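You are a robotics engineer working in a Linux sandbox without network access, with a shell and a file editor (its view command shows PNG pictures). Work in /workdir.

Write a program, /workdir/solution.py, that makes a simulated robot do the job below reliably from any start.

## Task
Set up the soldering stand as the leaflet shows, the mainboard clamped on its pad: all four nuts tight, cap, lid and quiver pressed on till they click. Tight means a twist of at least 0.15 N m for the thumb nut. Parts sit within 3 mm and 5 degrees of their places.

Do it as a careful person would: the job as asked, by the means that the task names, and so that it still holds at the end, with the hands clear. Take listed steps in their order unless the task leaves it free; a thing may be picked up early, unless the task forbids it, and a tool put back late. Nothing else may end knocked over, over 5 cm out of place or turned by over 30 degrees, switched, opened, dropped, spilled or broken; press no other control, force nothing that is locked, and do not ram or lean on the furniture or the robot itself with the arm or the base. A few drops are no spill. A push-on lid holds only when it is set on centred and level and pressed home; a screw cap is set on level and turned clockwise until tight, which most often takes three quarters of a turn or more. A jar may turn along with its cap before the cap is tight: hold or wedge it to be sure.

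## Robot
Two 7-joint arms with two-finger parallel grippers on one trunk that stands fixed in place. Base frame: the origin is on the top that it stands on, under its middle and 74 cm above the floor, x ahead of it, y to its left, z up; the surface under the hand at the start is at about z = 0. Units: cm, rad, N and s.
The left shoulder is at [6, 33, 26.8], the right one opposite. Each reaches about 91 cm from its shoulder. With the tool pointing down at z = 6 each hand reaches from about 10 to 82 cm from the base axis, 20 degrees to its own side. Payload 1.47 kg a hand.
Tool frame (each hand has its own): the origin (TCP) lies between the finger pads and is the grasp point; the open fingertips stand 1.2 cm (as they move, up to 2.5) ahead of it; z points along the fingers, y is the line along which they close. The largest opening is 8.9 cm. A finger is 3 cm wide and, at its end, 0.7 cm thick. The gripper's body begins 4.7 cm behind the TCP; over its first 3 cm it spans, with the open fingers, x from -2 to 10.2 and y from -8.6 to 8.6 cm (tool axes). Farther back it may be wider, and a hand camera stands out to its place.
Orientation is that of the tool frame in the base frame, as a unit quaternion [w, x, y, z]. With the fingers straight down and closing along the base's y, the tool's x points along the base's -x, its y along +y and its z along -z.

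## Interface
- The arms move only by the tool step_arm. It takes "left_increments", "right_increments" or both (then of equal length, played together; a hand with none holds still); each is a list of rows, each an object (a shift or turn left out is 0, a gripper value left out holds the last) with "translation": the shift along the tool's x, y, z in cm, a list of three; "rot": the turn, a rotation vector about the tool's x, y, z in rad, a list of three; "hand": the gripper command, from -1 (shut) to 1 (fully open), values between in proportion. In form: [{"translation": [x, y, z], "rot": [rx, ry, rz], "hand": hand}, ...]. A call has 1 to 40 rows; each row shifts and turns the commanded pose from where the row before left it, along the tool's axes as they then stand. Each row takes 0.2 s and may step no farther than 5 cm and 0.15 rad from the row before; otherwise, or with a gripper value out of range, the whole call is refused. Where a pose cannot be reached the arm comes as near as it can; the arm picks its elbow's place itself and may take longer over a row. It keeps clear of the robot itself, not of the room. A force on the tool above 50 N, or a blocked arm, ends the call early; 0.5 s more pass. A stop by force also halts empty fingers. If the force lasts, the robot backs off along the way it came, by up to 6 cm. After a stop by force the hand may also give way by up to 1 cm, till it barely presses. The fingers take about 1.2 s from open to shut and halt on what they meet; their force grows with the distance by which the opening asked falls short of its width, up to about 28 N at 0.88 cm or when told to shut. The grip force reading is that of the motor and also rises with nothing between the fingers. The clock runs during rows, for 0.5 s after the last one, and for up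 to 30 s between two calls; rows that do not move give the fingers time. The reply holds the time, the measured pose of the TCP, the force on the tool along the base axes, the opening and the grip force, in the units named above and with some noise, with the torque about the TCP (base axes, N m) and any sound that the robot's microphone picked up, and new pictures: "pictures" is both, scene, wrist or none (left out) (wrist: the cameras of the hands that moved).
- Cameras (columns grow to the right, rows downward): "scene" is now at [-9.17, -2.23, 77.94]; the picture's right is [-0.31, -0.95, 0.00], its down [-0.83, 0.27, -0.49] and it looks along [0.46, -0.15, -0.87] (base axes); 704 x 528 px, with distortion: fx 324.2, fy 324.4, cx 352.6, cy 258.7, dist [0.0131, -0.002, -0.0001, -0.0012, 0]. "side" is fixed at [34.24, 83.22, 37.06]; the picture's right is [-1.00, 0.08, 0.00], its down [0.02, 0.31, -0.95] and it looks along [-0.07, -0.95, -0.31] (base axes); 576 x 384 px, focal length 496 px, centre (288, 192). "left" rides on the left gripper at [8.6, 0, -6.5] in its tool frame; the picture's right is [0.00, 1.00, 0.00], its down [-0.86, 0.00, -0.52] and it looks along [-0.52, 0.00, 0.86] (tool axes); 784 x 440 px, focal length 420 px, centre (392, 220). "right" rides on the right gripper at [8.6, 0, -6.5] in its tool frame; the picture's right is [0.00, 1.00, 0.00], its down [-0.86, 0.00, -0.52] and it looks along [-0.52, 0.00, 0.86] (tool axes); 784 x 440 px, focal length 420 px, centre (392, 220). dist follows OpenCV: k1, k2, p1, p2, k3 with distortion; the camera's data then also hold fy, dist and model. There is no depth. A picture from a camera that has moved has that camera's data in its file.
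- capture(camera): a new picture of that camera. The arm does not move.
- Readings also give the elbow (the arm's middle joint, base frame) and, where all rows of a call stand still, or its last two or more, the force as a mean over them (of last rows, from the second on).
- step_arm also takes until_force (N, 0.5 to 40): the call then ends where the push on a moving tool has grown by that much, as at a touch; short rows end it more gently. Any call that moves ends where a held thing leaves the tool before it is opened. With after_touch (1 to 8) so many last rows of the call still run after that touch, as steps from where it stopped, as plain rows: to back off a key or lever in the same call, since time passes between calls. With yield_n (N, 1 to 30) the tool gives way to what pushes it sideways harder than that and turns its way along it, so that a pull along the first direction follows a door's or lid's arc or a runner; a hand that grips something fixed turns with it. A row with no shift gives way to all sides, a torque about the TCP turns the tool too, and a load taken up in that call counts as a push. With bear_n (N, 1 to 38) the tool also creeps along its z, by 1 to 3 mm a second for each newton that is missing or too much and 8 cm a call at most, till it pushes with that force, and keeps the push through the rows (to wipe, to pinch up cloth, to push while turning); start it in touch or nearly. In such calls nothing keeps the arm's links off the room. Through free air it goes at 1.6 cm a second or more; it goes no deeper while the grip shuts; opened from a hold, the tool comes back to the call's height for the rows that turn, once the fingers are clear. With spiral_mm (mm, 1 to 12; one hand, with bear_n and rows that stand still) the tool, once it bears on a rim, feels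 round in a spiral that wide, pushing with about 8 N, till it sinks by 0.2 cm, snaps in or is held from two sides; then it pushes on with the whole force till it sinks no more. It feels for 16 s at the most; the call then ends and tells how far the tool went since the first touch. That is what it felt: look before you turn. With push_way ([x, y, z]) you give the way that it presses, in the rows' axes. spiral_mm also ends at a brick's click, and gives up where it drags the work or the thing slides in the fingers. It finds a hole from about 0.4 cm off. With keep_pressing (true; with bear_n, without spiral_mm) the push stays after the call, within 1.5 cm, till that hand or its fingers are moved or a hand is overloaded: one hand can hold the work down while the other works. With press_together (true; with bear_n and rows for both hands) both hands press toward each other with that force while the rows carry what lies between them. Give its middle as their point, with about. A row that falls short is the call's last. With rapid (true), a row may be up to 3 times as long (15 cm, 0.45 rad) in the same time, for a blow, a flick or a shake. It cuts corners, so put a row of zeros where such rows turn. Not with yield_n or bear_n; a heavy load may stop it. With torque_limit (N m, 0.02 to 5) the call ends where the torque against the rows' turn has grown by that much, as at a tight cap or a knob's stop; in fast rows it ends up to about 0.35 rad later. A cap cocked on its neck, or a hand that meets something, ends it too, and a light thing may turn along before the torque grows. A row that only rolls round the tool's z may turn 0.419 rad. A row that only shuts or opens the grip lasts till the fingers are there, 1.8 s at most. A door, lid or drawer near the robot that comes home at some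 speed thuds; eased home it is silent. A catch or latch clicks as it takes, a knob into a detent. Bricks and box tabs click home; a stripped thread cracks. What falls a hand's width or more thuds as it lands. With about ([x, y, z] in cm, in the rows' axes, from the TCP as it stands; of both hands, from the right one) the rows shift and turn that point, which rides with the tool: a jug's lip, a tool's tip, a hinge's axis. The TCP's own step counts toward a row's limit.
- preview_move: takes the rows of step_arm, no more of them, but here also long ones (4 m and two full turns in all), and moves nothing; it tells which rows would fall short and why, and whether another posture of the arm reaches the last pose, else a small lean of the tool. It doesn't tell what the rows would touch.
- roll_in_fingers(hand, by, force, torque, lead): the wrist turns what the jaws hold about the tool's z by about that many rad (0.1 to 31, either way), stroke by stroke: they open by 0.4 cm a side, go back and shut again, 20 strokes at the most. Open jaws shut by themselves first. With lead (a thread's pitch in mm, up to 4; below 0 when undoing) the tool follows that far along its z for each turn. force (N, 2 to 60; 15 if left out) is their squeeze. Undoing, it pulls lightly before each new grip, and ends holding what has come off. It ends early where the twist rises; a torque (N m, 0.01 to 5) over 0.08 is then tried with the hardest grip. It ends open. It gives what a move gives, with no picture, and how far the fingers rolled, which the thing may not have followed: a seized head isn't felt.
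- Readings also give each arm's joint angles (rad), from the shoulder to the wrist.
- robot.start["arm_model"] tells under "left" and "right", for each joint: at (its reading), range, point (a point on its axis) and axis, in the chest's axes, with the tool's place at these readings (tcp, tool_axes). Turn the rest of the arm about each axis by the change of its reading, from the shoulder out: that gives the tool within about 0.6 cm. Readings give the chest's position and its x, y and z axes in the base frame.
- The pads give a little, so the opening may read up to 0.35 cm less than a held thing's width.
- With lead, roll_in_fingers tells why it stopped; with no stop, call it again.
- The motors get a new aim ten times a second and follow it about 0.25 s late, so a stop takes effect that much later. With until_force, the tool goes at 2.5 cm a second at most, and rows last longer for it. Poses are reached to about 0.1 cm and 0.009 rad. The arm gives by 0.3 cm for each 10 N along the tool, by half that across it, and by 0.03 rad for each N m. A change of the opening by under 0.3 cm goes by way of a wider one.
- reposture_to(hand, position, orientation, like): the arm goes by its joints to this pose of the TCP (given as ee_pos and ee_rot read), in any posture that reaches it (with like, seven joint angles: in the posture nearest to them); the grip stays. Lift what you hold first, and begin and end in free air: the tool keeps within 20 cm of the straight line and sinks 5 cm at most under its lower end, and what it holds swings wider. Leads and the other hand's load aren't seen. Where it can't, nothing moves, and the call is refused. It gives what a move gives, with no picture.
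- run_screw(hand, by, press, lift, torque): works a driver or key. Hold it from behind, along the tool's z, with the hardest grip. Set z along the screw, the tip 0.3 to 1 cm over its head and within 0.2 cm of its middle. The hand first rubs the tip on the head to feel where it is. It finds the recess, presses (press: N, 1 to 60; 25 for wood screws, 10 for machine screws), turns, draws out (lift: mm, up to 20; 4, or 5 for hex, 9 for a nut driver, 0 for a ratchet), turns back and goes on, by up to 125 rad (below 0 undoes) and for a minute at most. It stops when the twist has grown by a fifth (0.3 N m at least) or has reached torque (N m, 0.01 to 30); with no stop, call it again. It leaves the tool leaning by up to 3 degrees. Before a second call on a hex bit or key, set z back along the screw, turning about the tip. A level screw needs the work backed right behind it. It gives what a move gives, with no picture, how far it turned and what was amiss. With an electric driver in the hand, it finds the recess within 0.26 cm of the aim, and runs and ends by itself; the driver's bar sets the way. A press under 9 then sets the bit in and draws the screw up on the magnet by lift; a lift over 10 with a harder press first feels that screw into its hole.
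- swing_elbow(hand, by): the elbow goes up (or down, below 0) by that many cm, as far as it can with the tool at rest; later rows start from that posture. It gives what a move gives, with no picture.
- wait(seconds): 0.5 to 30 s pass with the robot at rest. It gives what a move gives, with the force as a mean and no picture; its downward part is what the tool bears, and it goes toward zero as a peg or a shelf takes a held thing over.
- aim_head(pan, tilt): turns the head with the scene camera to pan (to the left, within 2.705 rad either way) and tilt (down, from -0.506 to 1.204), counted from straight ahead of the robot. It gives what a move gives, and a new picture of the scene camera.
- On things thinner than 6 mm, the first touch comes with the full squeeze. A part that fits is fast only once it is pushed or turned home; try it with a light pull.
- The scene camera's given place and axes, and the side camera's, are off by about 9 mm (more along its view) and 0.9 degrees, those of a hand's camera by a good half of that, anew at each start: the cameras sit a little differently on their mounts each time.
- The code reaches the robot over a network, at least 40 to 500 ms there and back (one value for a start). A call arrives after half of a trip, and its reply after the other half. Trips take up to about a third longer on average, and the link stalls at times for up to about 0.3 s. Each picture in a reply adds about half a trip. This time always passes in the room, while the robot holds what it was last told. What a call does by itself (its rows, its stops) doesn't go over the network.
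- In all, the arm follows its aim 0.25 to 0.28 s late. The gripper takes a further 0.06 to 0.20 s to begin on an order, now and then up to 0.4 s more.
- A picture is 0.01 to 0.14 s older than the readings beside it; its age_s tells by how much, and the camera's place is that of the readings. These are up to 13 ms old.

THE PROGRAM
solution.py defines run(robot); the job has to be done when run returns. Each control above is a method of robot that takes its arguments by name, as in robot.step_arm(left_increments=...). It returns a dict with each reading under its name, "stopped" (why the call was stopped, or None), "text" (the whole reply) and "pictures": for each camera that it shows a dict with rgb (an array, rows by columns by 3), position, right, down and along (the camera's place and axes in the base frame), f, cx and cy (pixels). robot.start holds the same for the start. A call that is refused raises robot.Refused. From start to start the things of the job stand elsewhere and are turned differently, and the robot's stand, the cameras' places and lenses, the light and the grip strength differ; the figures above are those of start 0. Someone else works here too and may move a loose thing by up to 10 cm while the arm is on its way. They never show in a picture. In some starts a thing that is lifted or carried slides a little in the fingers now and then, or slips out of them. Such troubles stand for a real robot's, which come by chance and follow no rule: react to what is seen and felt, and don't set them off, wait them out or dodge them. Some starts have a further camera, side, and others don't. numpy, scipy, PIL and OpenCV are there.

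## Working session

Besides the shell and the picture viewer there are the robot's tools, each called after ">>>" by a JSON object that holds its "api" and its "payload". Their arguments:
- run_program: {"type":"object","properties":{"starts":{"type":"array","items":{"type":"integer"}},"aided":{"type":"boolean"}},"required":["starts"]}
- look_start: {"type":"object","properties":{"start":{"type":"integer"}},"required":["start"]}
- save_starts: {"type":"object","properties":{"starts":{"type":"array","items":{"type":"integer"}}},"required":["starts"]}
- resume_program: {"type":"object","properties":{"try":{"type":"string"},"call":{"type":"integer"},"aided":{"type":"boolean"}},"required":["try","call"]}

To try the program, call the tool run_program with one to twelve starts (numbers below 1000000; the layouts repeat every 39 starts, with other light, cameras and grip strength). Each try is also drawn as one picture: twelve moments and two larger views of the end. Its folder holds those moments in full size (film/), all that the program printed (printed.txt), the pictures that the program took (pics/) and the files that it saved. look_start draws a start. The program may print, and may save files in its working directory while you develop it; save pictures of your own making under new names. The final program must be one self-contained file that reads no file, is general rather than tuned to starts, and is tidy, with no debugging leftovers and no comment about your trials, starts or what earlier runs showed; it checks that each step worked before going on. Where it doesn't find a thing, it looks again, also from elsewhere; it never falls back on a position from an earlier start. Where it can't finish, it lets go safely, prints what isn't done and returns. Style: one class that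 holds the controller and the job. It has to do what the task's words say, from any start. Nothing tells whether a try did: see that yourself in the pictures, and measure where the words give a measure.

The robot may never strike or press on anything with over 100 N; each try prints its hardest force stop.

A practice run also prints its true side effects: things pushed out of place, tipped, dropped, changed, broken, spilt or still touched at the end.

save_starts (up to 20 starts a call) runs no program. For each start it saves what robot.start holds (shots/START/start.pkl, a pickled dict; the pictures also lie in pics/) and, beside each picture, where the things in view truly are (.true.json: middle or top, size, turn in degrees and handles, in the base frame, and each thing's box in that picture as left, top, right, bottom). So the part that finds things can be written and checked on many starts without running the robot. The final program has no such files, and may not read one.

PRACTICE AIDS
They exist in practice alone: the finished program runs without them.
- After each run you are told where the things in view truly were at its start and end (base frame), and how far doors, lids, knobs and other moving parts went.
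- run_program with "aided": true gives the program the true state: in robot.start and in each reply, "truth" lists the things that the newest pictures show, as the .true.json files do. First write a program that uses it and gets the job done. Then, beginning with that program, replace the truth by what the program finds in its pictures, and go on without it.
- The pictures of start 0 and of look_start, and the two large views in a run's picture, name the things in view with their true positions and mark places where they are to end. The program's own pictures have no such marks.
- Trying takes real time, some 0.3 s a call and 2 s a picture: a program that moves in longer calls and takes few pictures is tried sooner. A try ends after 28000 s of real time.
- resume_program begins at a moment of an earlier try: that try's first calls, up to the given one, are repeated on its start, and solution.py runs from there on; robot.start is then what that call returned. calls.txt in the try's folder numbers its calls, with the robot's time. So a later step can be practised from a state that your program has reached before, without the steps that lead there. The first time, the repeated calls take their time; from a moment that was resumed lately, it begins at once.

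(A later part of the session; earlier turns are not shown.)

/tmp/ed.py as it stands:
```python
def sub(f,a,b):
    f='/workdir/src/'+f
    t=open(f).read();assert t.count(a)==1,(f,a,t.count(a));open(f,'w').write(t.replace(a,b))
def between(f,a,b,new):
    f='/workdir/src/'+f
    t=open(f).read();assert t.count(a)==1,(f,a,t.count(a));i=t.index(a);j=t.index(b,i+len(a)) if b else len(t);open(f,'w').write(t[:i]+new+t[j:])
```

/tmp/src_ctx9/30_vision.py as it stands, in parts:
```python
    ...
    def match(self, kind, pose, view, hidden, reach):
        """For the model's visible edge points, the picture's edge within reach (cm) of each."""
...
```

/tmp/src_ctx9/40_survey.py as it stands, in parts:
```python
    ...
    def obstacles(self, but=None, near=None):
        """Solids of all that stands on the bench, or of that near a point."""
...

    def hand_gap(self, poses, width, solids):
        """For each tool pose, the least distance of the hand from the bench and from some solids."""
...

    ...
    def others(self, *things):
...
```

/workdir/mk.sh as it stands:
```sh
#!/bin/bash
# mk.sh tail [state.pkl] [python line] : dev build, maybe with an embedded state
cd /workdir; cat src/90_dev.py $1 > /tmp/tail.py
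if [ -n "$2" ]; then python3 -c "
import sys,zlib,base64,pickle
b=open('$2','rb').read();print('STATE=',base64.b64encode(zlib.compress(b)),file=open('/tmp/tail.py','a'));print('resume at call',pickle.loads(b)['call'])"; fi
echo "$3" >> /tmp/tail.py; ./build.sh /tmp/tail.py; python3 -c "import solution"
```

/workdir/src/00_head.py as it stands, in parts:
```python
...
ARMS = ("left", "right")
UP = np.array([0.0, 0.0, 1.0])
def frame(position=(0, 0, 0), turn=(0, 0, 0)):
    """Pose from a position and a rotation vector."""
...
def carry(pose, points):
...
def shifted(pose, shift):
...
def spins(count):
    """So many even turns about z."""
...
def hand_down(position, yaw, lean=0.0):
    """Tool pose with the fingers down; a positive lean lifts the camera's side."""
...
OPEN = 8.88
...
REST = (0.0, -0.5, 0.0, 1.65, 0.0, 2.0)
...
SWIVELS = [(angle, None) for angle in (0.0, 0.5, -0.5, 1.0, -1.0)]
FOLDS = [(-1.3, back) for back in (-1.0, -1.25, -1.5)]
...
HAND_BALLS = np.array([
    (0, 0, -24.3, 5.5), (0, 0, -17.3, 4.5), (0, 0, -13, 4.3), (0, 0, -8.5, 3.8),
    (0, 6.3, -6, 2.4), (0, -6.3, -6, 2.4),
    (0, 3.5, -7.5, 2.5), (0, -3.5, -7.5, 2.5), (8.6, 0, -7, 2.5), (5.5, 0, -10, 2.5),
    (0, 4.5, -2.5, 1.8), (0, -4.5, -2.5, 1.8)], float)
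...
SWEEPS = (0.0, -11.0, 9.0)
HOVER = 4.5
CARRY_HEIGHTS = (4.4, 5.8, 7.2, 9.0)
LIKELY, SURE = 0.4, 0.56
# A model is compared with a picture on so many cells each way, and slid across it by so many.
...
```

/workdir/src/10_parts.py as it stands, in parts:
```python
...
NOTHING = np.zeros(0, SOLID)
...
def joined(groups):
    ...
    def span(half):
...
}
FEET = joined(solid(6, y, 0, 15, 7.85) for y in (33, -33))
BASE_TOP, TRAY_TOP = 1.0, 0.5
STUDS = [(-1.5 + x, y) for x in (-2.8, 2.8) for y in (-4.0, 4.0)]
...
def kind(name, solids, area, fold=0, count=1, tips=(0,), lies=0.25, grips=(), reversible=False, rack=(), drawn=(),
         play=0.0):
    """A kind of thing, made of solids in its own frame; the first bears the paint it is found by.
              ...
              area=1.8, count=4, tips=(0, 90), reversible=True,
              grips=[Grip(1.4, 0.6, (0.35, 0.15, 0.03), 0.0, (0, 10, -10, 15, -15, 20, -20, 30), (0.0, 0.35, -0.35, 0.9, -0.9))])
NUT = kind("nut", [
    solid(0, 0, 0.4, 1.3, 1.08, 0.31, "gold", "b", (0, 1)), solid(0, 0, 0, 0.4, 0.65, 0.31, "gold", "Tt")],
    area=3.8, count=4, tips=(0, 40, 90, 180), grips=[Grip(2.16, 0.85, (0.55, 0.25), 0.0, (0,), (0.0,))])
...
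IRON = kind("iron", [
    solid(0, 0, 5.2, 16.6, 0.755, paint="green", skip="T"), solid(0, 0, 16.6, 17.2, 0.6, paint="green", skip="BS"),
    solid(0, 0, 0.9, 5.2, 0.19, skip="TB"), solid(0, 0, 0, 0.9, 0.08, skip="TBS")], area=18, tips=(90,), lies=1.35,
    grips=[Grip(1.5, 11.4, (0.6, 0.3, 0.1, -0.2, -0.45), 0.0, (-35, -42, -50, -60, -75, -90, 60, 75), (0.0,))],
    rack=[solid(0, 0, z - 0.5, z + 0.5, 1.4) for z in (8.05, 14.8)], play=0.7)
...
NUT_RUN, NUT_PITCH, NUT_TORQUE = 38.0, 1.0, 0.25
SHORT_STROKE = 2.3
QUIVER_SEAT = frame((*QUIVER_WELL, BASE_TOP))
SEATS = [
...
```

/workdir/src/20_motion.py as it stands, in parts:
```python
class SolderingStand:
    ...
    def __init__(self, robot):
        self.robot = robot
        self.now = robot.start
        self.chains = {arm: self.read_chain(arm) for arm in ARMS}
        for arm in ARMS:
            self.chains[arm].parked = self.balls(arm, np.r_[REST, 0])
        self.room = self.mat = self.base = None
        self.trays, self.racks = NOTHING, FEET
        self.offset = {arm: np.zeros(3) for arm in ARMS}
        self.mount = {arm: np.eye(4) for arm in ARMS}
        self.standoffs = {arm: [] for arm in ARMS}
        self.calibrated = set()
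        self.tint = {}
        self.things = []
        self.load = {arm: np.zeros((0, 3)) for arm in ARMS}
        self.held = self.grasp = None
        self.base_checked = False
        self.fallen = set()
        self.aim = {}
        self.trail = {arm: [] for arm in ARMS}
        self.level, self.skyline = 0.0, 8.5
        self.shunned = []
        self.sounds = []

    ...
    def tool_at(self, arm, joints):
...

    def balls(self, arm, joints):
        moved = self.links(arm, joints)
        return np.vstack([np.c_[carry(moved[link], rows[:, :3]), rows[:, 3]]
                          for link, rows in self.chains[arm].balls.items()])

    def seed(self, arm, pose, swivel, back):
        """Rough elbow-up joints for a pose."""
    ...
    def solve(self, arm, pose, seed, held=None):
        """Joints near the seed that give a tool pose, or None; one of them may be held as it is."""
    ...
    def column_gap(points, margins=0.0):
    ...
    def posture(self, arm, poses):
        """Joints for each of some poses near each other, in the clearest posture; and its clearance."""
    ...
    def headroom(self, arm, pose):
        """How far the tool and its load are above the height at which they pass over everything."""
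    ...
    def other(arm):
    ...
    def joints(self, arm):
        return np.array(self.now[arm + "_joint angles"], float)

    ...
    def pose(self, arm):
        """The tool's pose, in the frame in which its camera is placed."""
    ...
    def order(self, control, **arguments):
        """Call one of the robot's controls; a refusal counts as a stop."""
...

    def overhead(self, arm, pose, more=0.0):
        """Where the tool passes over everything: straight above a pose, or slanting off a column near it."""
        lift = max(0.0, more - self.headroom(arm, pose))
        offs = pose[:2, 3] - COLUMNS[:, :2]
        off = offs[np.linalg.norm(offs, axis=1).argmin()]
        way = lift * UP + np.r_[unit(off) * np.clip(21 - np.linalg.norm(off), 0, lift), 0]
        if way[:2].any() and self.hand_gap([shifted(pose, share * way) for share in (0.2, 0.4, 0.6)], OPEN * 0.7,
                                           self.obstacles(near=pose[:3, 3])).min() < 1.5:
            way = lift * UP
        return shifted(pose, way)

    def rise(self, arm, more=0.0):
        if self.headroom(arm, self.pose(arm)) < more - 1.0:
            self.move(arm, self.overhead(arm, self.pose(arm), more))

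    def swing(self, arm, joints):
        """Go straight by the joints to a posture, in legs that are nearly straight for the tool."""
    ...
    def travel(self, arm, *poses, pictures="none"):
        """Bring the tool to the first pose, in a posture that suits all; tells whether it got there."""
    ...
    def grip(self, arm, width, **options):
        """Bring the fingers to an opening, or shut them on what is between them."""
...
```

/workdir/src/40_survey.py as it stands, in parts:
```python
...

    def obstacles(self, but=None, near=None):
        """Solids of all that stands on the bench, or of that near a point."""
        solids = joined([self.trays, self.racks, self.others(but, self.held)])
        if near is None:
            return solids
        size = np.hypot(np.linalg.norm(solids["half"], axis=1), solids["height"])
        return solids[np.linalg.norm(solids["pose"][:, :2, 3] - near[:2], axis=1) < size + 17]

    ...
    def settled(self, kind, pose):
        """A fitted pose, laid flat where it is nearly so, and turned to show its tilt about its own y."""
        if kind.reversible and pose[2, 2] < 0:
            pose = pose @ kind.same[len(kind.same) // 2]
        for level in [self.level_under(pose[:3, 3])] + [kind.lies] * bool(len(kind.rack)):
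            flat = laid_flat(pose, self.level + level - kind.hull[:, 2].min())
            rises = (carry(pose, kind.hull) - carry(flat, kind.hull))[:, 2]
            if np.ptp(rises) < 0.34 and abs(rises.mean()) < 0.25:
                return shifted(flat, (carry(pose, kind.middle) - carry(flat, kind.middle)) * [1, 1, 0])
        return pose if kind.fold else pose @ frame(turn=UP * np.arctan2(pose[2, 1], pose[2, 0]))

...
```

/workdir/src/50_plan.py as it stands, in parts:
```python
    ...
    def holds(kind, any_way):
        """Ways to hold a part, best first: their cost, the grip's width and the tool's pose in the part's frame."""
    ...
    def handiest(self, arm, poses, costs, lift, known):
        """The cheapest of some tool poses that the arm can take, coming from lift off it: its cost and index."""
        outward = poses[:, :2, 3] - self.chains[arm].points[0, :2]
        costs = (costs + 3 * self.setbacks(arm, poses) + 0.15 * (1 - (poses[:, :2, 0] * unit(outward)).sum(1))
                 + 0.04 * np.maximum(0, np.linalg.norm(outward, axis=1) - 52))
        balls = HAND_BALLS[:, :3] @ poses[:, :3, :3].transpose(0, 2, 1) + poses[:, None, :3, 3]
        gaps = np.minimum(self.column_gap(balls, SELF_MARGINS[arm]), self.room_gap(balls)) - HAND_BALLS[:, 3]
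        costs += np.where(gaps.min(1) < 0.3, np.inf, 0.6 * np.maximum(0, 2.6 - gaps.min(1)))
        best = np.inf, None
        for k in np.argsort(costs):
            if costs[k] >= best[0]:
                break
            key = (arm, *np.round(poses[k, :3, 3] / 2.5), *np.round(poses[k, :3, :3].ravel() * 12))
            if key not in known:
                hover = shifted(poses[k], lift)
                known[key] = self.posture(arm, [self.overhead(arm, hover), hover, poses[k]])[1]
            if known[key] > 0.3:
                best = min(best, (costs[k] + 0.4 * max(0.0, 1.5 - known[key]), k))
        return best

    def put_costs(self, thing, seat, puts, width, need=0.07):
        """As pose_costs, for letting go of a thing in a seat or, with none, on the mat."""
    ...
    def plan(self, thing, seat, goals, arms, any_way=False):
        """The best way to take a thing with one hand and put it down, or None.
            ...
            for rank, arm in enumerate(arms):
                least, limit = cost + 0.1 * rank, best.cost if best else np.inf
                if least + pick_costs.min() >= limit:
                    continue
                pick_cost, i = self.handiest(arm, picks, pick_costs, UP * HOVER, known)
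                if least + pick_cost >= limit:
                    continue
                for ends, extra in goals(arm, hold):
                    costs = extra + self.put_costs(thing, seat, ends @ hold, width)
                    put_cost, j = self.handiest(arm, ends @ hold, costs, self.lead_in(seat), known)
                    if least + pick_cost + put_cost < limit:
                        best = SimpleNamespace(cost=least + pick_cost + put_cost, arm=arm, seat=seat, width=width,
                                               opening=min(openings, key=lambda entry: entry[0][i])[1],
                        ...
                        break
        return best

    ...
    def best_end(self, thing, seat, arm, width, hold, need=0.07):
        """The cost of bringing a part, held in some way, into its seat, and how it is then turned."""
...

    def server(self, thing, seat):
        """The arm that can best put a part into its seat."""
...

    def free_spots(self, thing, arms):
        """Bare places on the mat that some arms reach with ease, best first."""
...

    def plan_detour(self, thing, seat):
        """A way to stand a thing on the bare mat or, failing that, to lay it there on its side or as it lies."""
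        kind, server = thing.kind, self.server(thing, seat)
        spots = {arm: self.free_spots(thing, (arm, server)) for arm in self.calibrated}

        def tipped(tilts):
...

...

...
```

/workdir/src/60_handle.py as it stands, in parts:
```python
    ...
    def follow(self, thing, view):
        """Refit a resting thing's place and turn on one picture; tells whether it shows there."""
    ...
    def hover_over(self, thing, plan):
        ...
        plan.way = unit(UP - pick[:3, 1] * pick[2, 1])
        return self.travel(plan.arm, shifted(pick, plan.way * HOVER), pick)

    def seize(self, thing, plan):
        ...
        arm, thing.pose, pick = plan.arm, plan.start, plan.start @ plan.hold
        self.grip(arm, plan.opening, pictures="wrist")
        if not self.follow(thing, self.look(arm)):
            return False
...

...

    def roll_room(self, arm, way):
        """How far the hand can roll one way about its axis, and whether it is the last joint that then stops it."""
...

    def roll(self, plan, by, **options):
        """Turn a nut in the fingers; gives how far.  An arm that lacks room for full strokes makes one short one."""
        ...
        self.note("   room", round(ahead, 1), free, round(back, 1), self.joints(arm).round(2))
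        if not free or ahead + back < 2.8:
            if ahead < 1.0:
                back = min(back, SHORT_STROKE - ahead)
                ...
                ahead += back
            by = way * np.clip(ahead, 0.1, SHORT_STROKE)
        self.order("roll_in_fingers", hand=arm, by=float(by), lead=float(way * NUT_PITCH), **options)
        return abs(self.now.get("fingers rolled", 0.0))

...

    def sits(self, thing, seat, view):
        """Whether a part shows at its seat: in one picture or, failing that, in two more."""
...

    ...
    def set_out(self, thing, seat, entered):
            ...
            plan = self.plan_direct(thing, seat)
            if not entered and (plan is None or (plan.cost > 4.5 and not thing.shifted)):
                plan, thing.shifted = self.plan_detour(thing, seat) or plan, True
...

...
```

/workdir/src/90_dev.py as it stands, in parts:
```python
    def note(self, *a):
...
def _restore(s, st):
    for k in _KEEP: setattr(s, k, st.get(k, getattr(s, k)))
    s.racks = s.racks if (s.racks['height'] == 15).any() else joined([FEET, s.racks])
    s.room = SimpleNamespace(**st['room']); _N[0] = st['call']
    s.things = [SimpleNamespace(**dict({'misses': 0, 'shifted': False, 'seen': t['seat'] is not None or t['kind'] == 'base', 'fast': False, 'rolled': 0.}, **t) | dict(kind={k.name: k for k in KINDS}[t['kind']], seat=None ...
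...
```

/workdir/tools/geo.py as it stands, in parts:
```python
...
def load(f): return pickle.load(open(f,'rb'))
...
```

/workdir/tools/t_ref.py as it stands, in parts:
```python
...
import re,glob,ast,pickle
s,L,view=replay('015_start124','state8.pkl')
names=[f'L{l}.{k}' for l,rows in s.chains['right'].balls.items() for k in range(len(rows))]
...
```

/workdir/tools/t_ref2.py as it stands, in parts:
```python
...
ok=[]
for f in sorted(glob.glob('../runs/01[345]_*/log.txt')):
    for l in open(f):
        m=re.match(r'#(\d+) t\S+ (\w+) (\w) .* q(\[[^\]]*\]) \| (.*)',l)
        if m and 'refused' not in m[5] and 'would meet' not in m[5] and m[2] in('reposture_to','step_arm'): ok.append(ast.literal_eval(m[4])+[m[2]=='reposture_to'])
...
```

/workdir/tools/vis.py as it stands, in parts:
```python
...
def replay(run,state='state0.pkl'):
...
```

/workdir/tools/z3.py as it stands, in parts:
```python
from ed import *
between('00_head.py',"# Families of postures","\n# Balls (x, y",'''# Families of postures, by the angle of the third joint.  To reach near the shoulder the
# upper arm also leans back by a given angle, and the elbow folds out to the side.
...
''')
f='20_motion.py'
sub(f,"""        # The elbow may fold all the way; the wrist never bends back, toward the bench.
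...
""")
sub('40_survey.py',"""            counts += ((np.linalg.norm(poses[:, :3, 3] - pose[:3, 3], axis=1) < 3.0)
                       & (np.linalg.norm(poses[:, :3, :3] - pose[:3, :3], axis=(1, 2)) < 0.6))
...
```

```bash
cd /workdir/tools; cat > /tmp/e2.py <<'E'
from ed import *
H,P,M,S,N,L='00_head.py','10_parts.py','20_motion.py','40_survey.py','60_handle.py','50_plan.py'
between(M,"    def overhead(self","    def rise(",'''    def overhead(self, arm, pose, more=0.0):
        """Where the tool passes over everything: straight above a pose, or slanting off the columns near it."""
        ways = max(0.0, more - self.headroom(arm, pose)) * (UP + SLANTS)
        balls = carry(pose, HAND_BALLS[:, :3]) + ways[:, None]
        gaps = (self.column_gap(balls) - HAND_BALLS[:, 3]).min(1)
        way = ways[np.argmax(np.minimum(gaps, 8.0) - 0.2 * np.linalg.norm(ways[:, :2], axis=1))]
        if way[:2].any() and self.hand_gap([shifted(pose, share * way) for share in (0.2, 0.4, 0.6)], OPEN * 0.7,
                                           self.obstacles(near=pose[:3, 3], feet=False)).min() < 1.5:
            way = ways[0]
        return shifted(pose, way)

''')
sub(H,"HOVER = 4.5\n","HOVER = 4.5\nSLANTS = np.vstack([np.zeros(3), 0.4 * spins(12)[:, :3, 0], 0.8 * spins(12)[:, :3, 0]])\n")
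sub(M,"self.trays, self.racks = NOTHING, FEET","self.trays = self.racks = NOTHING")
sub('90_dev.py',"    s.racks = s.racks if (s.racks['height'] == 15).any() else joined([FEET, s.racks])\n","")
sub(S,"def obstacles(self, but=None, near=None):","def obstacles(self, but=None, near=None, feet=True):")
sub(S,"joined([self.trays, self.racks, self.others(but, self.held)])","joined([FEET if feet else NOTHING, self.trays, self.racks, self.others(but, self.held)])")
sub(P,"0, 15, 7.85)","0, 15, 7.7)")
sub(P,"(0.35, 0.15, 0.03), 0.0,","(0.35, 0.15, 0.03, -0.08), 0.0,")
sub(S,'''        """A fitted pose, laid flat where it is nearly so, and turned to show its tilt about its own y."""''',
'''        """A fitted pose, laid flat where it is nearly so.

        A round part is turned to show its tilt about its own y or, lying flat, to face away from the nearer arm's foot.
        """''')
sub(S,"""                return shifted(flat, (carry(pose, kind.middle) - carry(flat, kind.middle)) * [1, 1, 0])
""","""                flat = shifted(flat, (carry(pose, kind.middle) - carry(flat, kind.middle)) * [1, 1, 0])
                x, y, _ = min(flat[:3, 3] - FEET["pose"][:, :3, 3], key=np.linalg.norm)
                return flat if kind.fold else frame(flat[:3, 3], UP * np.arctan2(y, x))
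""")
sub(N,"""        return self.travel(plan.arm, shifted(pick, plan.way * HOVER), pick)
""","""        self.grip(plan.arm, plan.opening)
        return self.travel(plan.arm, shifted(pick, plan.way * HOVER), pick, pictures="wrist")
""")
sub(N,"""        self.grip(arm, plan.opening, pictures="wrist")
        if not self.follow(thing""","""        if not self.follow(thing""")
sub(N,"(plan.cost > 4.5 and not thing.shifted)","(plan.cost > 4.5 and not thing.shifted and seat.kind is not IRON)")
between(L,"    def server(","    def free_spots",'''    def servers(self, thing, seat):
        """The arms that can well put a part into its seat."""
        costs = {arm: min(cost + self.best_end(thing, seat, arm, width, hold)[0]
                          for cost, width, hold in self.holds(thing.kind, False)[:12]) for arm in self.calibrated}
        return [arm for arm in costs if costs[arm] <= min(costs.values()) + 1.2]

''')
sub(L,"""        kind, server = thing.kind, self.server(thing, seat)
        spots = {arm: self.free_spots(thing, (arm, server)) for arm in self.calibrated}
""","""        kind, servers = thing.kind, self.servers(thing, seat)
        spots = {arm: self.free_spots(thing, [arm] if arm in servers else ARMS) for arm in self.calibrated}
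""")
E
python3 /tmp/e2.py; grep -n "def look" -A22 ../src/30_vision.py; cd ..; ./mk.sh ex4.py; cd tools;  (python3 t_st.py 015_start135:17 015_start137:5:15.35,-33.25 015_start138:18 > /tmp/a.txt 2>&1 &); python3 t_plan.py 20 7; sleep 5; cat /tmp/a.txt
```

```text
36:    def look(self, arm):
37-        """The picture that came with the arm's last move, or else a new one."""
38-        if arm not in (self.now.get("pictures") or {}):
39-            self.play(arm, [{}], pictures="wrist")
40-        seen = self.place_of(self.now["pictures"][arm])
41-        if seen[2, 2] < -0.7:
42-            # The camera's given place may stand out from its mount, along its view.
43-            self.standoffs[arm].append(((seen @ inverse(CAMERA_MOUNT))[2, 3] - self.now[arm + "_ee_pos"][2]) / seen[2, 2])
44-        view = self.view_of(arm, self.now["pictures"][arm], self.width(arm))
45-        self.offset[arm] = view.tool[:3, 3] - self.now[arm + "_ee_pos"]
46-        return view
47-
48-    def camera(self, view):
49-        return view.seen @ self.mount[view.arm]
50-
51-    def pixels(self, view, points):
52-        local = carry(inverse(self.camera(view)), points)
53-        return view.focal * local[..., :2] / np.maximum(local[..., 2:], 0.5) + view.centre
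54-
55-    def rays(self, view, pixels):
56-        """The camera's place, and the ways from it through some pixels."""
57-        camera = self.camera(view)
58-        local = np.c_[(pixels - view.centre) / view.focal, np.ones(len(pixels))]
20 [ 28. -37.] -90 20s 
   pad@[19.  3.] t0 r c2.5 sl[10, 10] 1s
   spacer@[ 15. -33.] t0 r c4.9 sl[20, 20] 3s
   spacer@[ 16. -39.] t0 r c2.7 sl[15, 15] 3s
   spacer@[ 24. -13.] t83 l c5.1 sl[15, 70] DETOUR off[-1.5  0.   2.6] to[42.  3.] tilt10 10s
   nut@[ 39. -25.] t17 l c4.4 sl[17, 0] 1s
   nut@[40.  7.] t18 r c2.9 sl[18, 0] 0s
   nut@[32. -6.] t20 r c1.9 sl[20, 0] 0s
   iron@[ 17. -76.] t90 r c2.0 sl[48, 17] 0s
7 [ 29. -22.] 0 8s 
   nut@[55. -3.] t0 r c2.4 sl[0, 0] 1s
   tin@[ 31. -69.] t0 r c2.2 sl[10, 10] 2s
   cap@[ 49. -51.] t0 r c2.3 sl[10, 10] 1s
   lid@[ 15. -44.] t0 r c2.8 sl[20, 20] 1s
   iron@[ 32. -62.] t90 r c2.3 sl[30, 35] 0s
015_start135:17 lid [  0.7 -24.5   0. ]
   NONE None | r c3.1 sl[30, 30] DETOUR off[1.4 0.  2.6] to[ 46. -62.] tilt0 5s
   NONE None | r c5.7 sl[60, 60] DETOUR off[-1.6  0.   2.4] to[ 46. -62.] tilt0 5s
   NONE None | r c7.0 sl[30, 30] DETOUR off[1.4 0.  2.6] to[ 46. -62.] tilt0 5s
```

```bash
cd /workdir/tools; cat /tmp/a.txt | tail -8; cat > t_roll2.py <<'E'
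from vis import *
import re,glob,ast
for d in sorted(glob.glob('../runs/015_*')):
    run=d.split('/')[-1]
    if not os.path.exists(d+'/state9.pkl'): continue
    s,L,view=replay(run,'state8.pkl');prev=None;out=[]
    for l in open(d+'/log.txt'):
        m=re.match(r'#(\d+) t\S+ (\w+) (\w) .* q(\[[^\]]*\]) \| (.*)',l)
        if not m: continue
        if m[2]=='roll_in_fingers' and prev[2]!='roll_in_fingers':
            arm='left' if m[3]=='l' else 'right';s.now=dict(s.now);s.now[arm+'_joint angles']=ast.literal_eval(prev[4]);s.now[s.other(arm)+'_joint angles']=[*REST,0]
            a,f=s.roll_room(arm,1);b,g=s.roll_room(arm,-1);out.append(f"{m[3]} {a:.1f}{'+' if f else '!'}{b:.1f}{'+' if g else '!'}")
        prev=m
    print(run,out)
E
python3 t_roll2.py; cd ..; ./mk.sh ex4.py runs/015_start124/state8.pkl "LAST=8;NOINSPECT=1"
```

```text
015_start135:17 lid [  0.7 -24.5   0. ]
   NONE None | r c3.1 sl[30, 30] DETOUR off[1.4 0.  2.6] to[ 46. -62.] tilt0 5s
   NONE None | r c5.7 sl[60, 60] DETOUR off[-1.6  0.   2.4] to[ 46. -62.] tilt0 5s
   NONE None | r c7.0 sl[30, 30] DETOUR off[1.4 0.  2.6] to[ 46. -62.] tilt0 5s
015_start137:5:15.35,-33.25 spacer [ 15.3 -33.2   0.1]
   r c5.1 sl[20, 20] [0.21 0.   3.16] | r c3.4 sl[20, 20] DETOUR off[0.2 0.  3.2] to[32. 10.] tilt0 19s
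015_start119 ['l 2.9+3.2+', 'l 3.1+3.1+', 'r 0.0!0.0!', 'r 3.0+3.0+']
015_start124 ['r 0.9!3.8+', 'r 3.1+3.3+', 'r 3.2+3.1+', 'r 3.0+3.0+']
015_start132 ['l 3.0+3.0+', 'l 2.9+2.8+', 'l 3.0+2.8+', 'l 2.8+2.9+']
015_start135 ['l 3.1+2.9+', 'r 3.1+3.0+', 'l 3.2+3.0+', 'r 3.1+3.3+']
015_start138 ['l 2.9+2.9+', 'l 2.7+3.0+', 'l 2.7+3.0+', 'l 3.0+2.9+']
015_start142 ['r 3.1+2.9+', 'r 2.8+2.9+', 'l 3.0+3.1+', 'l 3.1+2.7+']
015_start144 ['l 2.9+3.0+', 'l 2.9+2.8+', 'r 3.0+2.9+', 'r 3.0+3.2+']
015_start145 ['l 3.7+2.6+', 'r 3.0+3.3+', 'l 0.5!3.4+', 'r 3.4+3.1+']
015_start149 ['r 1.0!3.2+', 'r 3.0+2.8+', 'r 3.3+3.2+', 'r 3.0+3.0+']
resume at call 242
```

```bash
cd /workdir; grep -B1 "roll_in" runs/015_start119/log.txt | grep -v roll_in | grep -o "^#[0-9]* \|q\[[^]]*\]" | tr '\n' ' '; echo; grep "roll_in" runs/015_start119/log.txt | grep -o "^#[0-9]* \|q\[[^]]*\]" | tr '\n' ' '; cd tools; python3 - <<'E'
from ed import *
sub('60_handle.py',"        if not free or ahead + back < 2.8:\n","        if (not free or ahead + back < 2.8) and ahead + back > 1.0:\n")
sub('60_handle.py',"np.clip(ahead, 0.1, SHORT_STROKE)","min(ahead, SHORT_STROKE)")
E
cd ..; ./mk.sh ex4.py runs/015_start124/state8.pkl "LAST=8;NOINSPECT=1"
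```

```text
#303  q[1.13, 0.34, 0.06, 2.13, -0.04, 0.69, -0.13] #329  q[1.0, 0.45, 0.05, 1.96, -0.02, 0.76, -0.03] #358  q[0.67, -0.5, 0.0, 3.06, 0.02, 0.58, -0.14] #389  q[0.51, -0.22, 0.0, 2.84, 0.01, 0.52, -0.03] 
#304  q[0.27, 0.59, 0.97, 2.1, -0.7, 0.83, -2.82] #305  q[0.23, 0.63, 1.02, 2.1, -0.76, 0.85, -2.8] #306  q[0.65, 0.41, 0.55, 2.13, -0.36, 0.69, -0.37] #307  q[0.53, 0.45, 0.69, 2.13, -0.47, 0.71, -1.05] #330  q[0.24, 0.69, 0.91, 1.92, -0.68, 0.92, -2.93] #331  q[0.22, 0.72, 0.95, 1.92, -0.74, 0.94, -2.9] #332  q[0.01, 1.07, 1.3, 1.89, -1.13, 1.22, -1.13] #333  q[0.18, 0.76, 1.0, 1.92, -0.81, 0.96, -0.22] #334  q[0.14, 0.78, 1.04, 1.93, -0.85, 0.98, -0.55] #359  q[0.14, -0.59, 0.74, 3.04, 0.66, 0.65, 2.61] #360  q[0.13, -0.57, 0.75, 3.04, 0.66, 0.64, 2.28] #361  q[0.61, -0.47, 0.1, 3.07, 0.08, 0.53, -0.44] #362  q[0.61, -0.47, 0.1, 3.07, 0.09, 0.53, -0.43] #390  q[-0.43, -0.37, 1.06, 2.82, 0.61, 0.59, 3.06] #391  q[-0.49, -0.37, 1.13, 2.81, 0.62, 0.59, 3.06] #392  q[0.04, -0.21, 0.52, 2.85, 0.22, 0.48, 0.37] #393  q[0.04, -0.21, 0.52, 2.85, 0.21, 0.48, 0.4] resume at call 242
```

>>> {"api": "resume_program", "payload": {"try": "015_start124", "call": 242}}

```text
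start 124: the program crashed; ended at 484 s after 0 calls; force stops 0; side effects: none; picture: runs/016_start124/film.png
truly, at the start (base frame, cm): soldering stand base middle [29.5, -22.3, 2.4], turned 0.0 degrees; small heat pad middle [43.9, 18.1, 0.5], turned 108.0 degrees; customer mainboard middle [27.5, -4.3, 1.5], turned -90.0 degrees; black spacer middle [33.8, -12.0, 0.5], turned -56.0 degrees; black spacer middle [60.0, 0.0, 0.5], turned 7.0 degrees; black spacer middle [29.7, 4.3, 1.0], turned 127.0 degrees; black spacer middle [26.1, -34.8, 0.5], turned -18.0 degrees; clamp bar middle [44.2, 0.5, 1.6], turned 0.0 degrees; clamp bar middle [48.8, 0.5, 1.6], turned 0.0 degrees; large solder reel middle [38.8, -55.0, 1.9], turned 76.0 degrees; sealed rosin tin middle [31.1, -68.5, 0.9], turned -150.0 degrees; brass wool pot middle [42.1, -72.7, 1.4], turned -94.0 degrees; tip wiper middle [36.5, -47.0, 1.2], turned -53.0 degrees; cordless iron middle [34.7, -61.8, 2.1], turned -89.0 degrees; thumb nut middle [55.7, -2.6, 0.7], turned 178.0 degrees; thumb nut middle [49.0, -15.6, 0.7], turned -102.0 degrees
truly, at the end (base frame, cm): soldering stand base middle [29.5, -22.3, 2.4], turned 0.0 degrees; small heat pad middle [28.1, -22.3, 1.5], turned 180.0 degrees; customer mainboard middle [28.0, -22.3, 2.0], turned 0.0 degrees; black spacer middle [25.2, -18.3, 1.5], turned -38.0 degrees; black spacer middle [25.3, -26.2, 1.5], turned -53.0 degrees; black spacer middle [30.8, -18.3, 1.5], turned 36.0 degrees; clamp bar middle [25.2, -22.2, 2.3], turned 0.0 degrees; clamp bar middle [30.9, -22.2, 2.3], turned 0.0 degrees; large solder reel middle [38.8, -55.0, 1.9], turned 76.0 degrees; sealed rosin tin middle [31.1, -68.5, 0.9], turned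 -150.0 degrees; brass wool pot middle [42.1, -72.7, 1.4], turned -94.0 degrees; tip wiper middle [36.5, -47.0, 1.2], turned -53.0 degrees; cordless iron middle [34.7, -61.8, 2.1], turned -89.0 degrees; thumb nut middle [55.7, -2.6, 0.7], turned 178.0 degrees; thumb nut middle [49.0, -15.6, 0.7], turned -102.0 degrees; thumb nut middle [19.1, -10.7, 0.7], turned 164.0 degrees
                                                                                                                                                                                                                                                                                                                                                                                                                                                                                                                                                                                                                                                                                                                                                                                                                                                                                                                                                                                                                                                                                                                                                                                                                                                                                                                                                                                                                                                                                                                                                                                                                                                                                                                                                                                                                                                                                                                                                                                                                                                                                                     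                              
Traceback (most recent call last):
  File "solution.py", line 2128, in run
    end=s.now['t']+G.get('CAP',2600)
        ~~~~~~~~~~^~~~~~~~~~~~~~~~~~
TypeError: unsupported operand type(s) for +: 'float' and 'types.SimpleNamespace'
```

```bash
cd /workdir; sed -i "s/G.get('CAP',2600)/G.get('TCAP',2700)/" ex4.py; ./mk.sh ex4.py runs/015_start124/state8.pkl "LAST=8;NOINSPECT=1"
```

```text
resume at call 242
```

>>> {"api": "resume_program", "payload": {"try": "015_start124", "call": 242}}

```text
start 124: the program ran to its end; ended at 902 s after 61 calls; force stops 0; side effects: none; picture: runs/017_start124/film.png
truly, at the start (base frame, cm): soldering stand base middle [29.5, -22.3, 2.4], turned 0.0 degrees; small heat pad middle [43.9, 18.1, 0.5], turned 108.0 degrees; customer mainboard middle [27.5, -4.3, 1.5], turned -90.0 degrees; black spacer middle [33.8, -12.0, 0.5], turned -56.0 degrees; black spacer middle [60.0, 0.0, 0.5], turned 7.0 degrees; black spacer middle [29.7, 4.3, 1.0], turned 127.0 degrees; black spacer middle [26.1, -34.8, 0.5], turned -18.0 degrees; clamp bar middle [44.2, 0.5, 1.6], turned 0.0 degrees; clamp bar middle [48.8, 0.5, 1.6], turned 0.0 degrees; large solder reel middle [38.8, -55.0, 1.9], turned 76.0 degrees; sealed rosin tin middle [31.1, -68.5, 0.9], turned -150.0 degrees; brass wool pot middle [42.1, -72.7, 1.4], turned -94.0 degrees; tip wiper middle [36.5, -47.0, 1.2], turned -53.0 degrees; cordless iron middle [34.7, -61.8, 2.1], turned -89.0 degrees; thumb nut middle [55.7, -2.6, 0.7], turned 178.0 degrees; thumb nut middle [49.0, -15.6, 0.7], turned -102.0 degrees
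truly, at the end (base frame, cm): soldering stand base middle [30.6, -21.8, 2.4], turned 2.0 degrees; small heat pad middle [29.1, -21.8, 1.5], turned -179.0 degrees; customer mainboard middle [29.1, -21.8, 2.0], turned 2.0 degrees; clamp bar middle [26.3, -21.8, 2.3], turned 2.0 degrees; clamp bar middle [31.9, -21.7, 2.3], turned 2.0 degrees; large solder reel middle [38.8, -55.0, 1.9], turned 76.0 degrees; sealed rosin tin middle [31.1, -68.5, 0.9], turned -150.0 degrees; brass wool pot middle [42.1, -72.7, 1.4], turned -94.0 degrees; tip wiper middle [36.5, -47.0, 1.2], turned -53.0 degrees; cordless iron middle [34.7, -61.8, 2.1], turned -89.0 degrees; thumb nut middle [55.7, -2.6, 0.7], turned 178.0 degrees; thumb nut middle [26.4, -25.9, 3.2], turned 99.0 degrees; thumb nut middle [19.1, -10.7, 0.7], turned 164.0 degrees; thumb nut middle [50.4, -21.3, 0.7], turned -158.0 degrees; reel cap middle [49.4, -50.9, 1.0], turned -79.0 degrees; splash lid middle [15.0, -43.3, 0.5], turned 169.0 degrees
```

```bash
cd /workdir; python3 tools/lg.py 017_start124 0 3000 "." 70 | cut -c1-150; grep "roll" runs/017_start124/log.txt | head -8 | sed 's/0\././g;s/, /,/g' | cut -c1-330
```

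```text
484#242 ===== 8 nut
496#248 locate nut [48.9 -15.63 .07] 1 .89
496#248 plan nut right direct .4 [. . 2.81] lean 0 slants [0,0] to [25.2 -26.3 2.7] 0 
505#252 follow nut [.02 -.02 -.] -.0 .88
513#256 hold nut [-. -. 1.9] change [-. -.01 -.] [. -.007 -.] .89
522#261 hold nut [-. -.01 1.88] change [. -. -.02] [-. .007 .] .86
522#261 follow base [.04 -. -.01] .0 .57
526#263  short [-.03 -.07 .69] [1.3,-.2,-.2] T
531#264  short [-.04 -.08 .65] [.3,.3,.1] nd): it sank and bears again,or is held fro 
531#264  room .5 False 3.7 [.98 -.94 -.98 3.1 -.96 .96 .67]
544#267  rolled 2.304 [-.1 -.06 .6] None 
544#267  room .0 False .0 [.58 -.72 -.41 3.16 -.41 .7 .81]
593#267 FELL nut [27.5 -25.3 1.4] from 4.5
593#268 ODD roll_in_fingers roll<screw_down<finish<attem the grip shut on nothing fingers rolled: 3.211 strokes: 7 stopped: the grip shut on nothing
593#268  rolled 3.211 [2.28 .98 1.82] the grip shut on nothing 
596#270 follow nut [.04 .12 .] .0 .36
596#270 follow base [.64 .08 .01] .004 .44
611#276 examine nut [.21 .09 -.18] .6 .34
622#280 locate base [30.15 -21.96 .1] 0 .87
634#284 locate nut [25.96 -26.04 3.13] 2 .94
634#284 plan nut right direct .17 [. . 2.81] lean 0 slants [2,0] to [25.9 -26. 2.7] 0 entered
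640#287 follow nut [-.01 . .] -.0 .74
646#290 hold nut [-.08 -.01 1.99] change [-.09 -.01 -.] [-. -.003 .] .85
646#290  room .5 False 4.0 [.95 -.85 -.9 3.1 -.9 .86 .9]
658#293  rolled 2.304 [-.14 .06 .44] None 
658#293  room .0 False .0 [.55 -.68 -.33 3.15 -.36 .65 1.05]
725#294  rolled 8.482 [.11 .1 .63] None 
725#294  room .0 False .0 [.04 -.69 .49 3.13 .48 .67 2.51]
794#295  rolled 18.5 [.28 .14 .2] None 
794#295  room .0 False .0 [.02 -.65 .51 3.12 .47 .65 2.19]
828#296  rolled 3.543 [.25 .25 .03] the twist at the wrist rose to the torque asked for 
828#296  room .0 False .0 [.48 -.61 -.21 3.14 -.26 .59 -.86]
852#297  rolled 2.862 [.27 .22 -.03] the twist at the wrist rose to the torque asked for 
852#297  room .0 False .0 [.46 -.59 -.17 3.14 -.22 .59 -.81]
884#298  rolled 2.688 [.28 .23 -.14] the twist at the wrist rose to the torque asked for 
884#298  room .0 False .0 [.45 -.58 -.16 3.13 -.19 .59 -.81]
896#299  rolled .0 [.29 .24 -.16] the twist at the wrist rose to the torque asked for 
899#301 follow nut [.42 .18 .] .0 .89
899#301 follow base [.39 .17 .01] .005 .52
899#301 follow nut [.01 .04 .] .0 .89
902#303 RESULT undone ['nut','nut','nut','tin','reel','cap','wiper','pot','lid','quiver','iron'] failed []
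#265 t532.0 step_arm r n1 grip<roll<screw_down<finish< {} -> [25.15,-26.34,6.02] F[.8,.9,.5] w2.98 g.0 q[.98,-.94,-.98,3.1,-.96,.96,.67] | None | 
#266 t535.7 step_arm r n15 roll<screw_down<finish<attem {} -> [25.22,-26.38,6.0] F[.3,-.6,.1] w2.98 g.0 q[1.15,-1.18,-1.18,3.07,-1.16,1.2,-1.0] | None | 
#267 t543.8 roll_in_fingers r n0 roll<screw_down<finish<attem {'by': 2.3,'lead': 1.0,'force': 15.0,'torque': .25} -> [25.1,-26.32,5.98] F[.5,-.1,-.4] w3.32 g.1 q[.58,-.72,-.41,3.16,-.41,.7,.81] | None | fingers rolled: 2.304 / strokes: 2
#268 t592.9 roll_in_fingers r n0 roll<screw_down<finish<attem {'by': 31.0,'lead': 1.0,'force': 15.0,'torque': .25} -> [27.48,-25.28,7.2] F[-.8,-.6,.2] w.0 g22.8 q[-.1,-.66,.6,3.04,.54,.74,2.22] | the grip shut on nothing | fingers rolled: 3.211 / strokes: 7 / stopped: the grip shut on nothing
#291 t647.2 step_arm r n1 grip<roll<screw_down<finish< {} -> [25.85,-26.06,5.96] F[.4,-.2,-.2] w2.93 g.1 q[.95,-.85,-.9,3.1,-.9,.86,.9] | None | 
#292 t65.8 step_arm r n15 roll<screw_down<finish<attem {} -> [25.99,-26.07,5.93] F[-.2,.0,.1] w2.93 g.1 q[1.14,-1.08,-1.14,3.06,-1.13,1.1,-.75] | None | 
#293 t658.5 roll_in_fingers r n0 roll<screw_down<finish<attem {'by': 2.3,'lead': 1.0,'force': 15.0,'torque': .25} -> [25.87,-26.0,5.93] F[-.2,.3,-.4] w3.39 g.1 q[.55,-.68,-.33,3.15,-.36,.65,1.05] | None | fingers rolled: 2.304 / strokes: 2
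#294 t724.8 roll_in_fingers r n0 roll<screw_down<finish<attem {'by': 31.0,'lead': 1.0,'force': 15.0,'torque': .25} -> [26.12,-25.96,6.12] F[-.1,-.1,-.3] w3.35 g.1 q[.04,-.69,.49,3.13,.48,.67,2.51] | None | fingers rolled: 8.482 / strokes: 10
```

```bash
cd /workdir/tools; cat > t_studs.py <<'E'
from vis import *
import json,glob
for n in range(39):
    b=[t for f in glob.glob(f'../shots/{n}/pics/*.true.json') for t in json.load(open(f))['things'] if 'stand base' in t['name']]
    if not b: print(n,'?');continue
    b=b[0];P=frame((*b['centre'][:2],0),UP*np.radians(b['yaw']));o=[]
    for st in STUDS:
        p=carry(P,(*st,0))[:2];r=[np.linalg.norm(p-(6,y)) for y in (33,-33)]
        if min(r)<25: o.append(f"{r[0]:.0f}/{r[1]:.1f}")
    if o: print(n,b['centre'][:2],b['yaw'],o)
s,L,view=replay('015_start124','state8.pkl')
for R in (60,64,66,68,70,72):
    p=hand_down((6+R*.27,33-R*.963,6),-1.3+np.pi);w,g=s.posture('left',[s.overhead('left',p),p]);print(R,w and w[-1].round(2),round(g,1))
for R in (18.3,19,20,21,22,23,24):
    p=hand_down((6+R,-33,6),np.pi);print(R,[(lambda q:q is not None and round(q[3],3))(s.solve('right',p,s.seed('right',p,sw,bk),1 if bk else 2)) for sw,bk in SWIVELS+FOLDS])
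print(s.chains['right'].limits.round(2).tolist())
E
python3 t_studs.py
```

```text
2 [28.3, -17.0] -90.0 ['54/23.5']
4 [29.8, -27.3] -95.0 ['59/22.7', '64/20.3']
7 [29.5, -22.3] 0.0 ['62/20.3', '55/24.2']
12 [33.7, -27.7] -90.0 ['66/24.0']
18 [22.2, -16.2] -88.0 ['47/24.2', '52/19.6']
20 [28.3, -37.0] -90.0 ['68/18.3', '74/19.1']
28 [23.3, -22.0] -90.0 ['52/20.3', '58/16.5', '60/23.4']
32 [33.3, -32.0] -90.0 ['65/23.9', '70/23.3']
60 [ 1.3   0.63  0.    1.66 -0.    0.85 -0.  ] 1.0
64 [ 1.3   0.76  0.    1.43 -0.    0.95 -0.  ] 0.0
66 [ 0.97  0.91  0.5   1.28 -0.45  1.06  0.22] 0.8
68 [ 0.8   1.18  1.    1.08 -0.94  1.3   0.38] 1.2
70 None 0.0
72 None 0.0
18.3 [False, False, False, False, False, False, False, False]
19 [False, False, False, False, False, False, False, np.float64(3.093)]
20 [False, False, False, np.float64(3.102), np.float64(3.102), np.float64(3.1), np.float64(3.072), np.float64(3.055)]
21 [False, False, False, np.float64(3.071), np.float64(3.071), np.float64(3.059), np.float64(3.034), np.float64(3.019)]
22 [np.float64(3.107), np.float64(3.09), np.float64(3.09), np.float64(3.041), np.float64(3.041), np.float64(3.02), np.float64(2.998), np.float64(2.983)]
23 [np.float64(3.074), np.float64(3.059), np.float64(3.059), np.float64(3.012), np.float64(3.012), np.float64(2.982), np.float64(2.962), np.float64(2.948)]
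24 [np.float64(3.041), np.float64(3.027), np.float64(3.027), np.float64(2.983), np.float64(2.983), np.float64(2.945), np.float64(2.926), np.float64(2.913)]
[[-3.0, 3.0], [-1.97, 2.01], [-3.0, 3.0], [-0.0, 3.11], [-3.0, 3.0], [0.1, 2.75], [-3.0, 3.0]]
```

```bash
cd /workdir/tools; cat > /tmp/e3.py <<'E'
from ed import *
H,P,M,S,N,L='00_head.py','10_parts.py','20_motion.py','40_survey.py','60_handle.py','50_plan.py'
between(N,"    def roll_room(","    def sits(",'''    def roll(self, thing, plan, by, **options):
        """Turn a nut in the fingers; gives how far, and why that stopped.

        Rolling swings the elbow round, for which there is no room near the shoulder:
        there the arm makes one short stroke and goes back to the posture it began in.
        """
        arm, way = plan.arm, float(np.sign(by))
        start = self.tool_at(arm, plan.posture)
        near = self.span(arm, start) < ROLL_SPAN
        self.order("roll_in_fingers", hand=arm, by=way * SHORT_STROKE if near else by, lead=way * NUT_PITCH, **options)
        stroke, stopped = abs(self.now.get("fingers rolled", 0.0)), self.now["stopped"] or ""
        thing.rolled += way * stroke
        self.note("   rolled", stroke, (self.pose(arm) - plan.end @ plan.hold)[:3, 3].round(2), stopped[:20], self.now.get("heard") or "", self.joints(arm).round(2), self.now.get("strokes"))
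        if near and self.held:
            sunk = (thing.rolled - plan.rolled) * NUT_PITCH / (20 * np.pi)
            joints = self.solve(arm, shifted(start, -UP * sunk), plan.posture, 1)
            self.swing(arm, plan.posture if joints is None else joints)
            self.note("     back", (self.pose(arm) - plan.end @ plan.hold)[:3, 3].round(2), self.now["stopped"], self.now[arm + "_wrist_force"])
        return stroke, stopped

    def screw_down(self, thing, plan):
        """Run a held nut down its stud and tighten it; one that jams early is run off again."""
        plan.posture, plan.rolled, stops = self.joints(plan.arm), thing.rolled, 0
        while stops < 2 and thing.rolled - plan.rolled < 2 * NUT_RUN:
            stroke, stopped = self.roll(thing, plan, 31.0, force=15.0, torque=NUT_TORQUE)
            tight = "twist" in stopped
            if not tight and (stopped or stroke < 0.5):
                return False
            stops = stops + 1 if tight and (stops == 0 or stroke < 1.5) else int(tight)
        jammed = stops > 0 and thing.rolled < 0.6 * NUT_RUN
        while jammed and thing.rolled > 0 and self.roll(thing, plan, -12.0, force=25.0)[0] > 0.5:
            thing.rolled = max(0.0, thing.rolled)
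        return stops > 0 and not jammed

''')
sub(P,"SHORT_STROKE = 2.3\n","# Nearer than this to its shoulder an arm turns a nut in strokes of so many rad.\nROLL_SPAN, SHORT_STROKE = 22.0, 1.0\n")
sub(M,"    def balls(self, arm, joints):",'''    def span(self, arm, poses):
        """How far out from an arm's shoulder the tool is."""
        return np.linalg.norm(poses[..., :2, 3] - self.chains[arm].points[0, :2], axis=-1)

    def balls(self, arm, joints):''')
sub(L,"+ 0.04 * np.maximum(0, np.linalg.norm(outward, axis=1) - 52))","+ 0.04 * np.maximum(0, self.span(arm, poses) - 52))")
sub(L,"""                    costs = extra + self.put_costs(thing, seat, ends @ hold, width)
""","""                    costs = extra + self.put_costs(thing, seat, ends @ hold, width)
                    costs += ROLL_COST * (kind is NUT) * (self.span(arm, ends) < ROLL_SPAN)
""")
sub(P,"ROLL_SPAN, SHORT_STROKE = 22.0, 1.0\n","ROLL_SPAN, SHORT_STROKE = 22.0, 1.0\nROLL_COST = 3.0\n")
E
python3 /tmp/e3.py; cd ..; ./mk.sh ex4.py runs/015_start124/state8.pkl "LAST=8;NOINSPECT=1;ROLL_COST=-3"; cd tools; python3 - <<'E'
from vis import *
s,L,view=replay('015_start124','state8.pkl')
for R,bk in((20.3,-1.0),(19.1,-1.5)):
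    p=hand_down((6+R,-33,6),np.pi);q=s.solve('right',p,s.seed('right',p,-1.3,bk),1)
    if q is None: print('none');continue
    s.chains['right'].limits[3,1]=3.3
    sd=q.copy();sd[2]+=.35;q2=s.solve('right',p@frame(turn=UP),sd,2);print(q.round(2),q2.round(2),(s.tool_at('right',(q+q2)/2)-p)[:3,3].round(2))
E
grep -h "rolled" ../runs/015_start1{32,35,38,42,44,45,49}/printed.txt | awk '{printf "%s ",$4} /twist/&&$4<1.5{print ""}' | head -12
```

```text
resume at call 242
[ 0.71 -1.   -1.04  3.09 -1.01  1.03  0.66] [ 0.44 -0.78 -0.69  3.13 -0.68  0.79  1.43] [0.02 0.   0.34]
[ 0.87 -1.5  -1.28  3.09 -1.28  1.52  0.82] [ 0.58 -1.   -0.93  3.14 -0.93  1.    1.58] [-0.04 -0.2   0.57]
19.199 15.708 3.386 0.035 
18.5 15.708 4.328 0.035 
18.5 18.85 0.192 
0.035 
18.326 18.85 0.96 
0.017 
19.199 15.708 2.566 0.017 
19.199 15.708 2.548 0.017 
19.199 15.533 3.194 0.017 
18.85 15.708 4.136 0.017 
18.5 16.406 2.88 0.035 
18.151 15.708 4.311 0.035 
```

```bash
cd /workdir; sed -i 's/(stops == 0 or stroke < 1.5)/(stops == 0 or stroke < 0.6)/' src/60_handle.py; ./mk.sh ex4.py runs/015_start124/state8.pkl "LAST=8;NOINSPECT=1;ROLL_COST=-3"
```

```text
resume at call 242
```

>>> {"api": "resume_program", "payload": {"try": "015_start124", "call": 242}}

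```text
start 124: the program ran to its end; ended at 1038 s after 128 calls; force stops 0; side effects: none; picture: runs/018_start124/film.png
truly, at the start (base frame, cm): soldering stand base middle [29.5, -22.3, 2.4], turned 0.0 degrees; small heat pad middle [43.9, 18.1, 0.5], turned 108.0 degrees; customer mainboard middle [27.5, -4.3, 1.5], turned -90.0 degrees; black spacer middle [33.8, -12.0, 0.5], turned -56.0 degrees; black spacer middle [60.0, 0.0, 0.5], turned 7.0 degrees; black spacer middle [29.7, 4.3, 1.0], turned 127.0 degrees; black spacer middle [26.1, -34.8, 0.5], turned -18.0 degrees; clamp bar middle [44.2, 0.5, 1.6], turned 0.0 degrees; clamp bar middle [48.8, 0.5, 1.6], turned 0.0 degrees; large solder reel middle [38.8, -55.0, 1.9], turned 76.0 degrees; sealed rosin tin middle [31.1, -68.5, 0.9], turned -150.0 degrees; brass wool pot middle [42.1, -72.7, 1.4], turned -94.0 degrees; tip wiper middle [36.5, -47.0, 1.2], turned -53.0 degrees; cordless iron middle [34.7, -61.8, 2.1], turned -89.0 degrees; thumb nut middle [55.7, -2.6, 0.7], turned 178.0 degrees; thumb nut middle [49.0, -15.6, 0.7], turned -102.0 degrees
truly, at the end (base frame, cm): soldering stand base middle [29.5, -22.3, 2.4], turned 0.0 degrees; small heat pad middle [28.0, -22.3, 1.5], turned 180.0 degrees; customer mainboard middle [28.0, -22.3, 2.0], turned 0.0 degrees; clamp bar middle [25.2, -22.2, 2.3], turned -1.0 degrees; clamp bar middle [30.8, -22.2, 2.3], turned 0.0 degrees; large solder reel middle [38.8, -55.0, 1.9], turned 76.0 degrees; sealed rosin tin middle [31.1, -68.5, 0.9], turned -150.0 degrees; brass wool pot middle [42.1, -72.7, 1.4], turned -94.0 degrees; tip wiper middle [36.5, -47.0, 1.2], turned -53.0 degrees; cordless iron middle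 [34.7, -61.8, 2.1], turned -89.0 degrees; thumb nut middle [55.7, -2.6, 0.7], turned 178.0 degrees; thumb nut middle [25.2, -26.2, 3.2], turned 64.0 degrees; thumb nut middle [19.1, -10.7, 0.7], turned 164.0 degrees; thumb nut middle [50.4, -21.3, 0.7], turned -158.0 degrees; reel cap middle [49.4, -50.9, 1.0], turned -79.0 degrees; splash lid middle [15.0, -43.3, 0.5], turned 169.0 degrees
```

```bash
cd /workdir; python3 tools/lg.py 018_start124 520 3000 "." 200 | cut -c1-130 | (head -9; echo; tail -14)
```

```text
521#259 hold nut [-.07 -.02 1.88] change [. -.01 -.02] [-. .007 -.] .84
521#259 follow base [.04 .02 -.03] -.0 .55
525#261  short [-.06 .01 .63] [.3,.3,.0] T
533#262  short [-.12 -.03 .53] [-.3,-.3,.4] nd): it sank and bears again,or is held fro 
539#263  rolled .995 [-.13 -.08 .51] [.6 -.74 -.46 3.16 -.47 .7 1.41] 1
547#265  rolled .995 [-.1 -.06 .6] [.6 -.74 -.45 3.16 -.47 .71 1.42] 1
555#267  rolled .995 [-.1 -.06 .58] [.61 -.74 -.46 3.16 -.47 .71 1.42] 1
563#269  rolled .995 [-.1 -.05 .6] [.6 -.74 -.45 3.16 -.46 .71 1.41] 1
572#271  rolled .995 [-.12 -.03 .61] [.6 -.74 -.45 3.16 -.46 .71 1.41] 1

-.92 .83 .98] 2
1035#368 follow nut [-.06 .01 .] .0 .61
1038#370 RESULT undone ['nut','nut','nut','tin','reel','cap','wiper','pot','lid','quiver','iron'] failed []
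```

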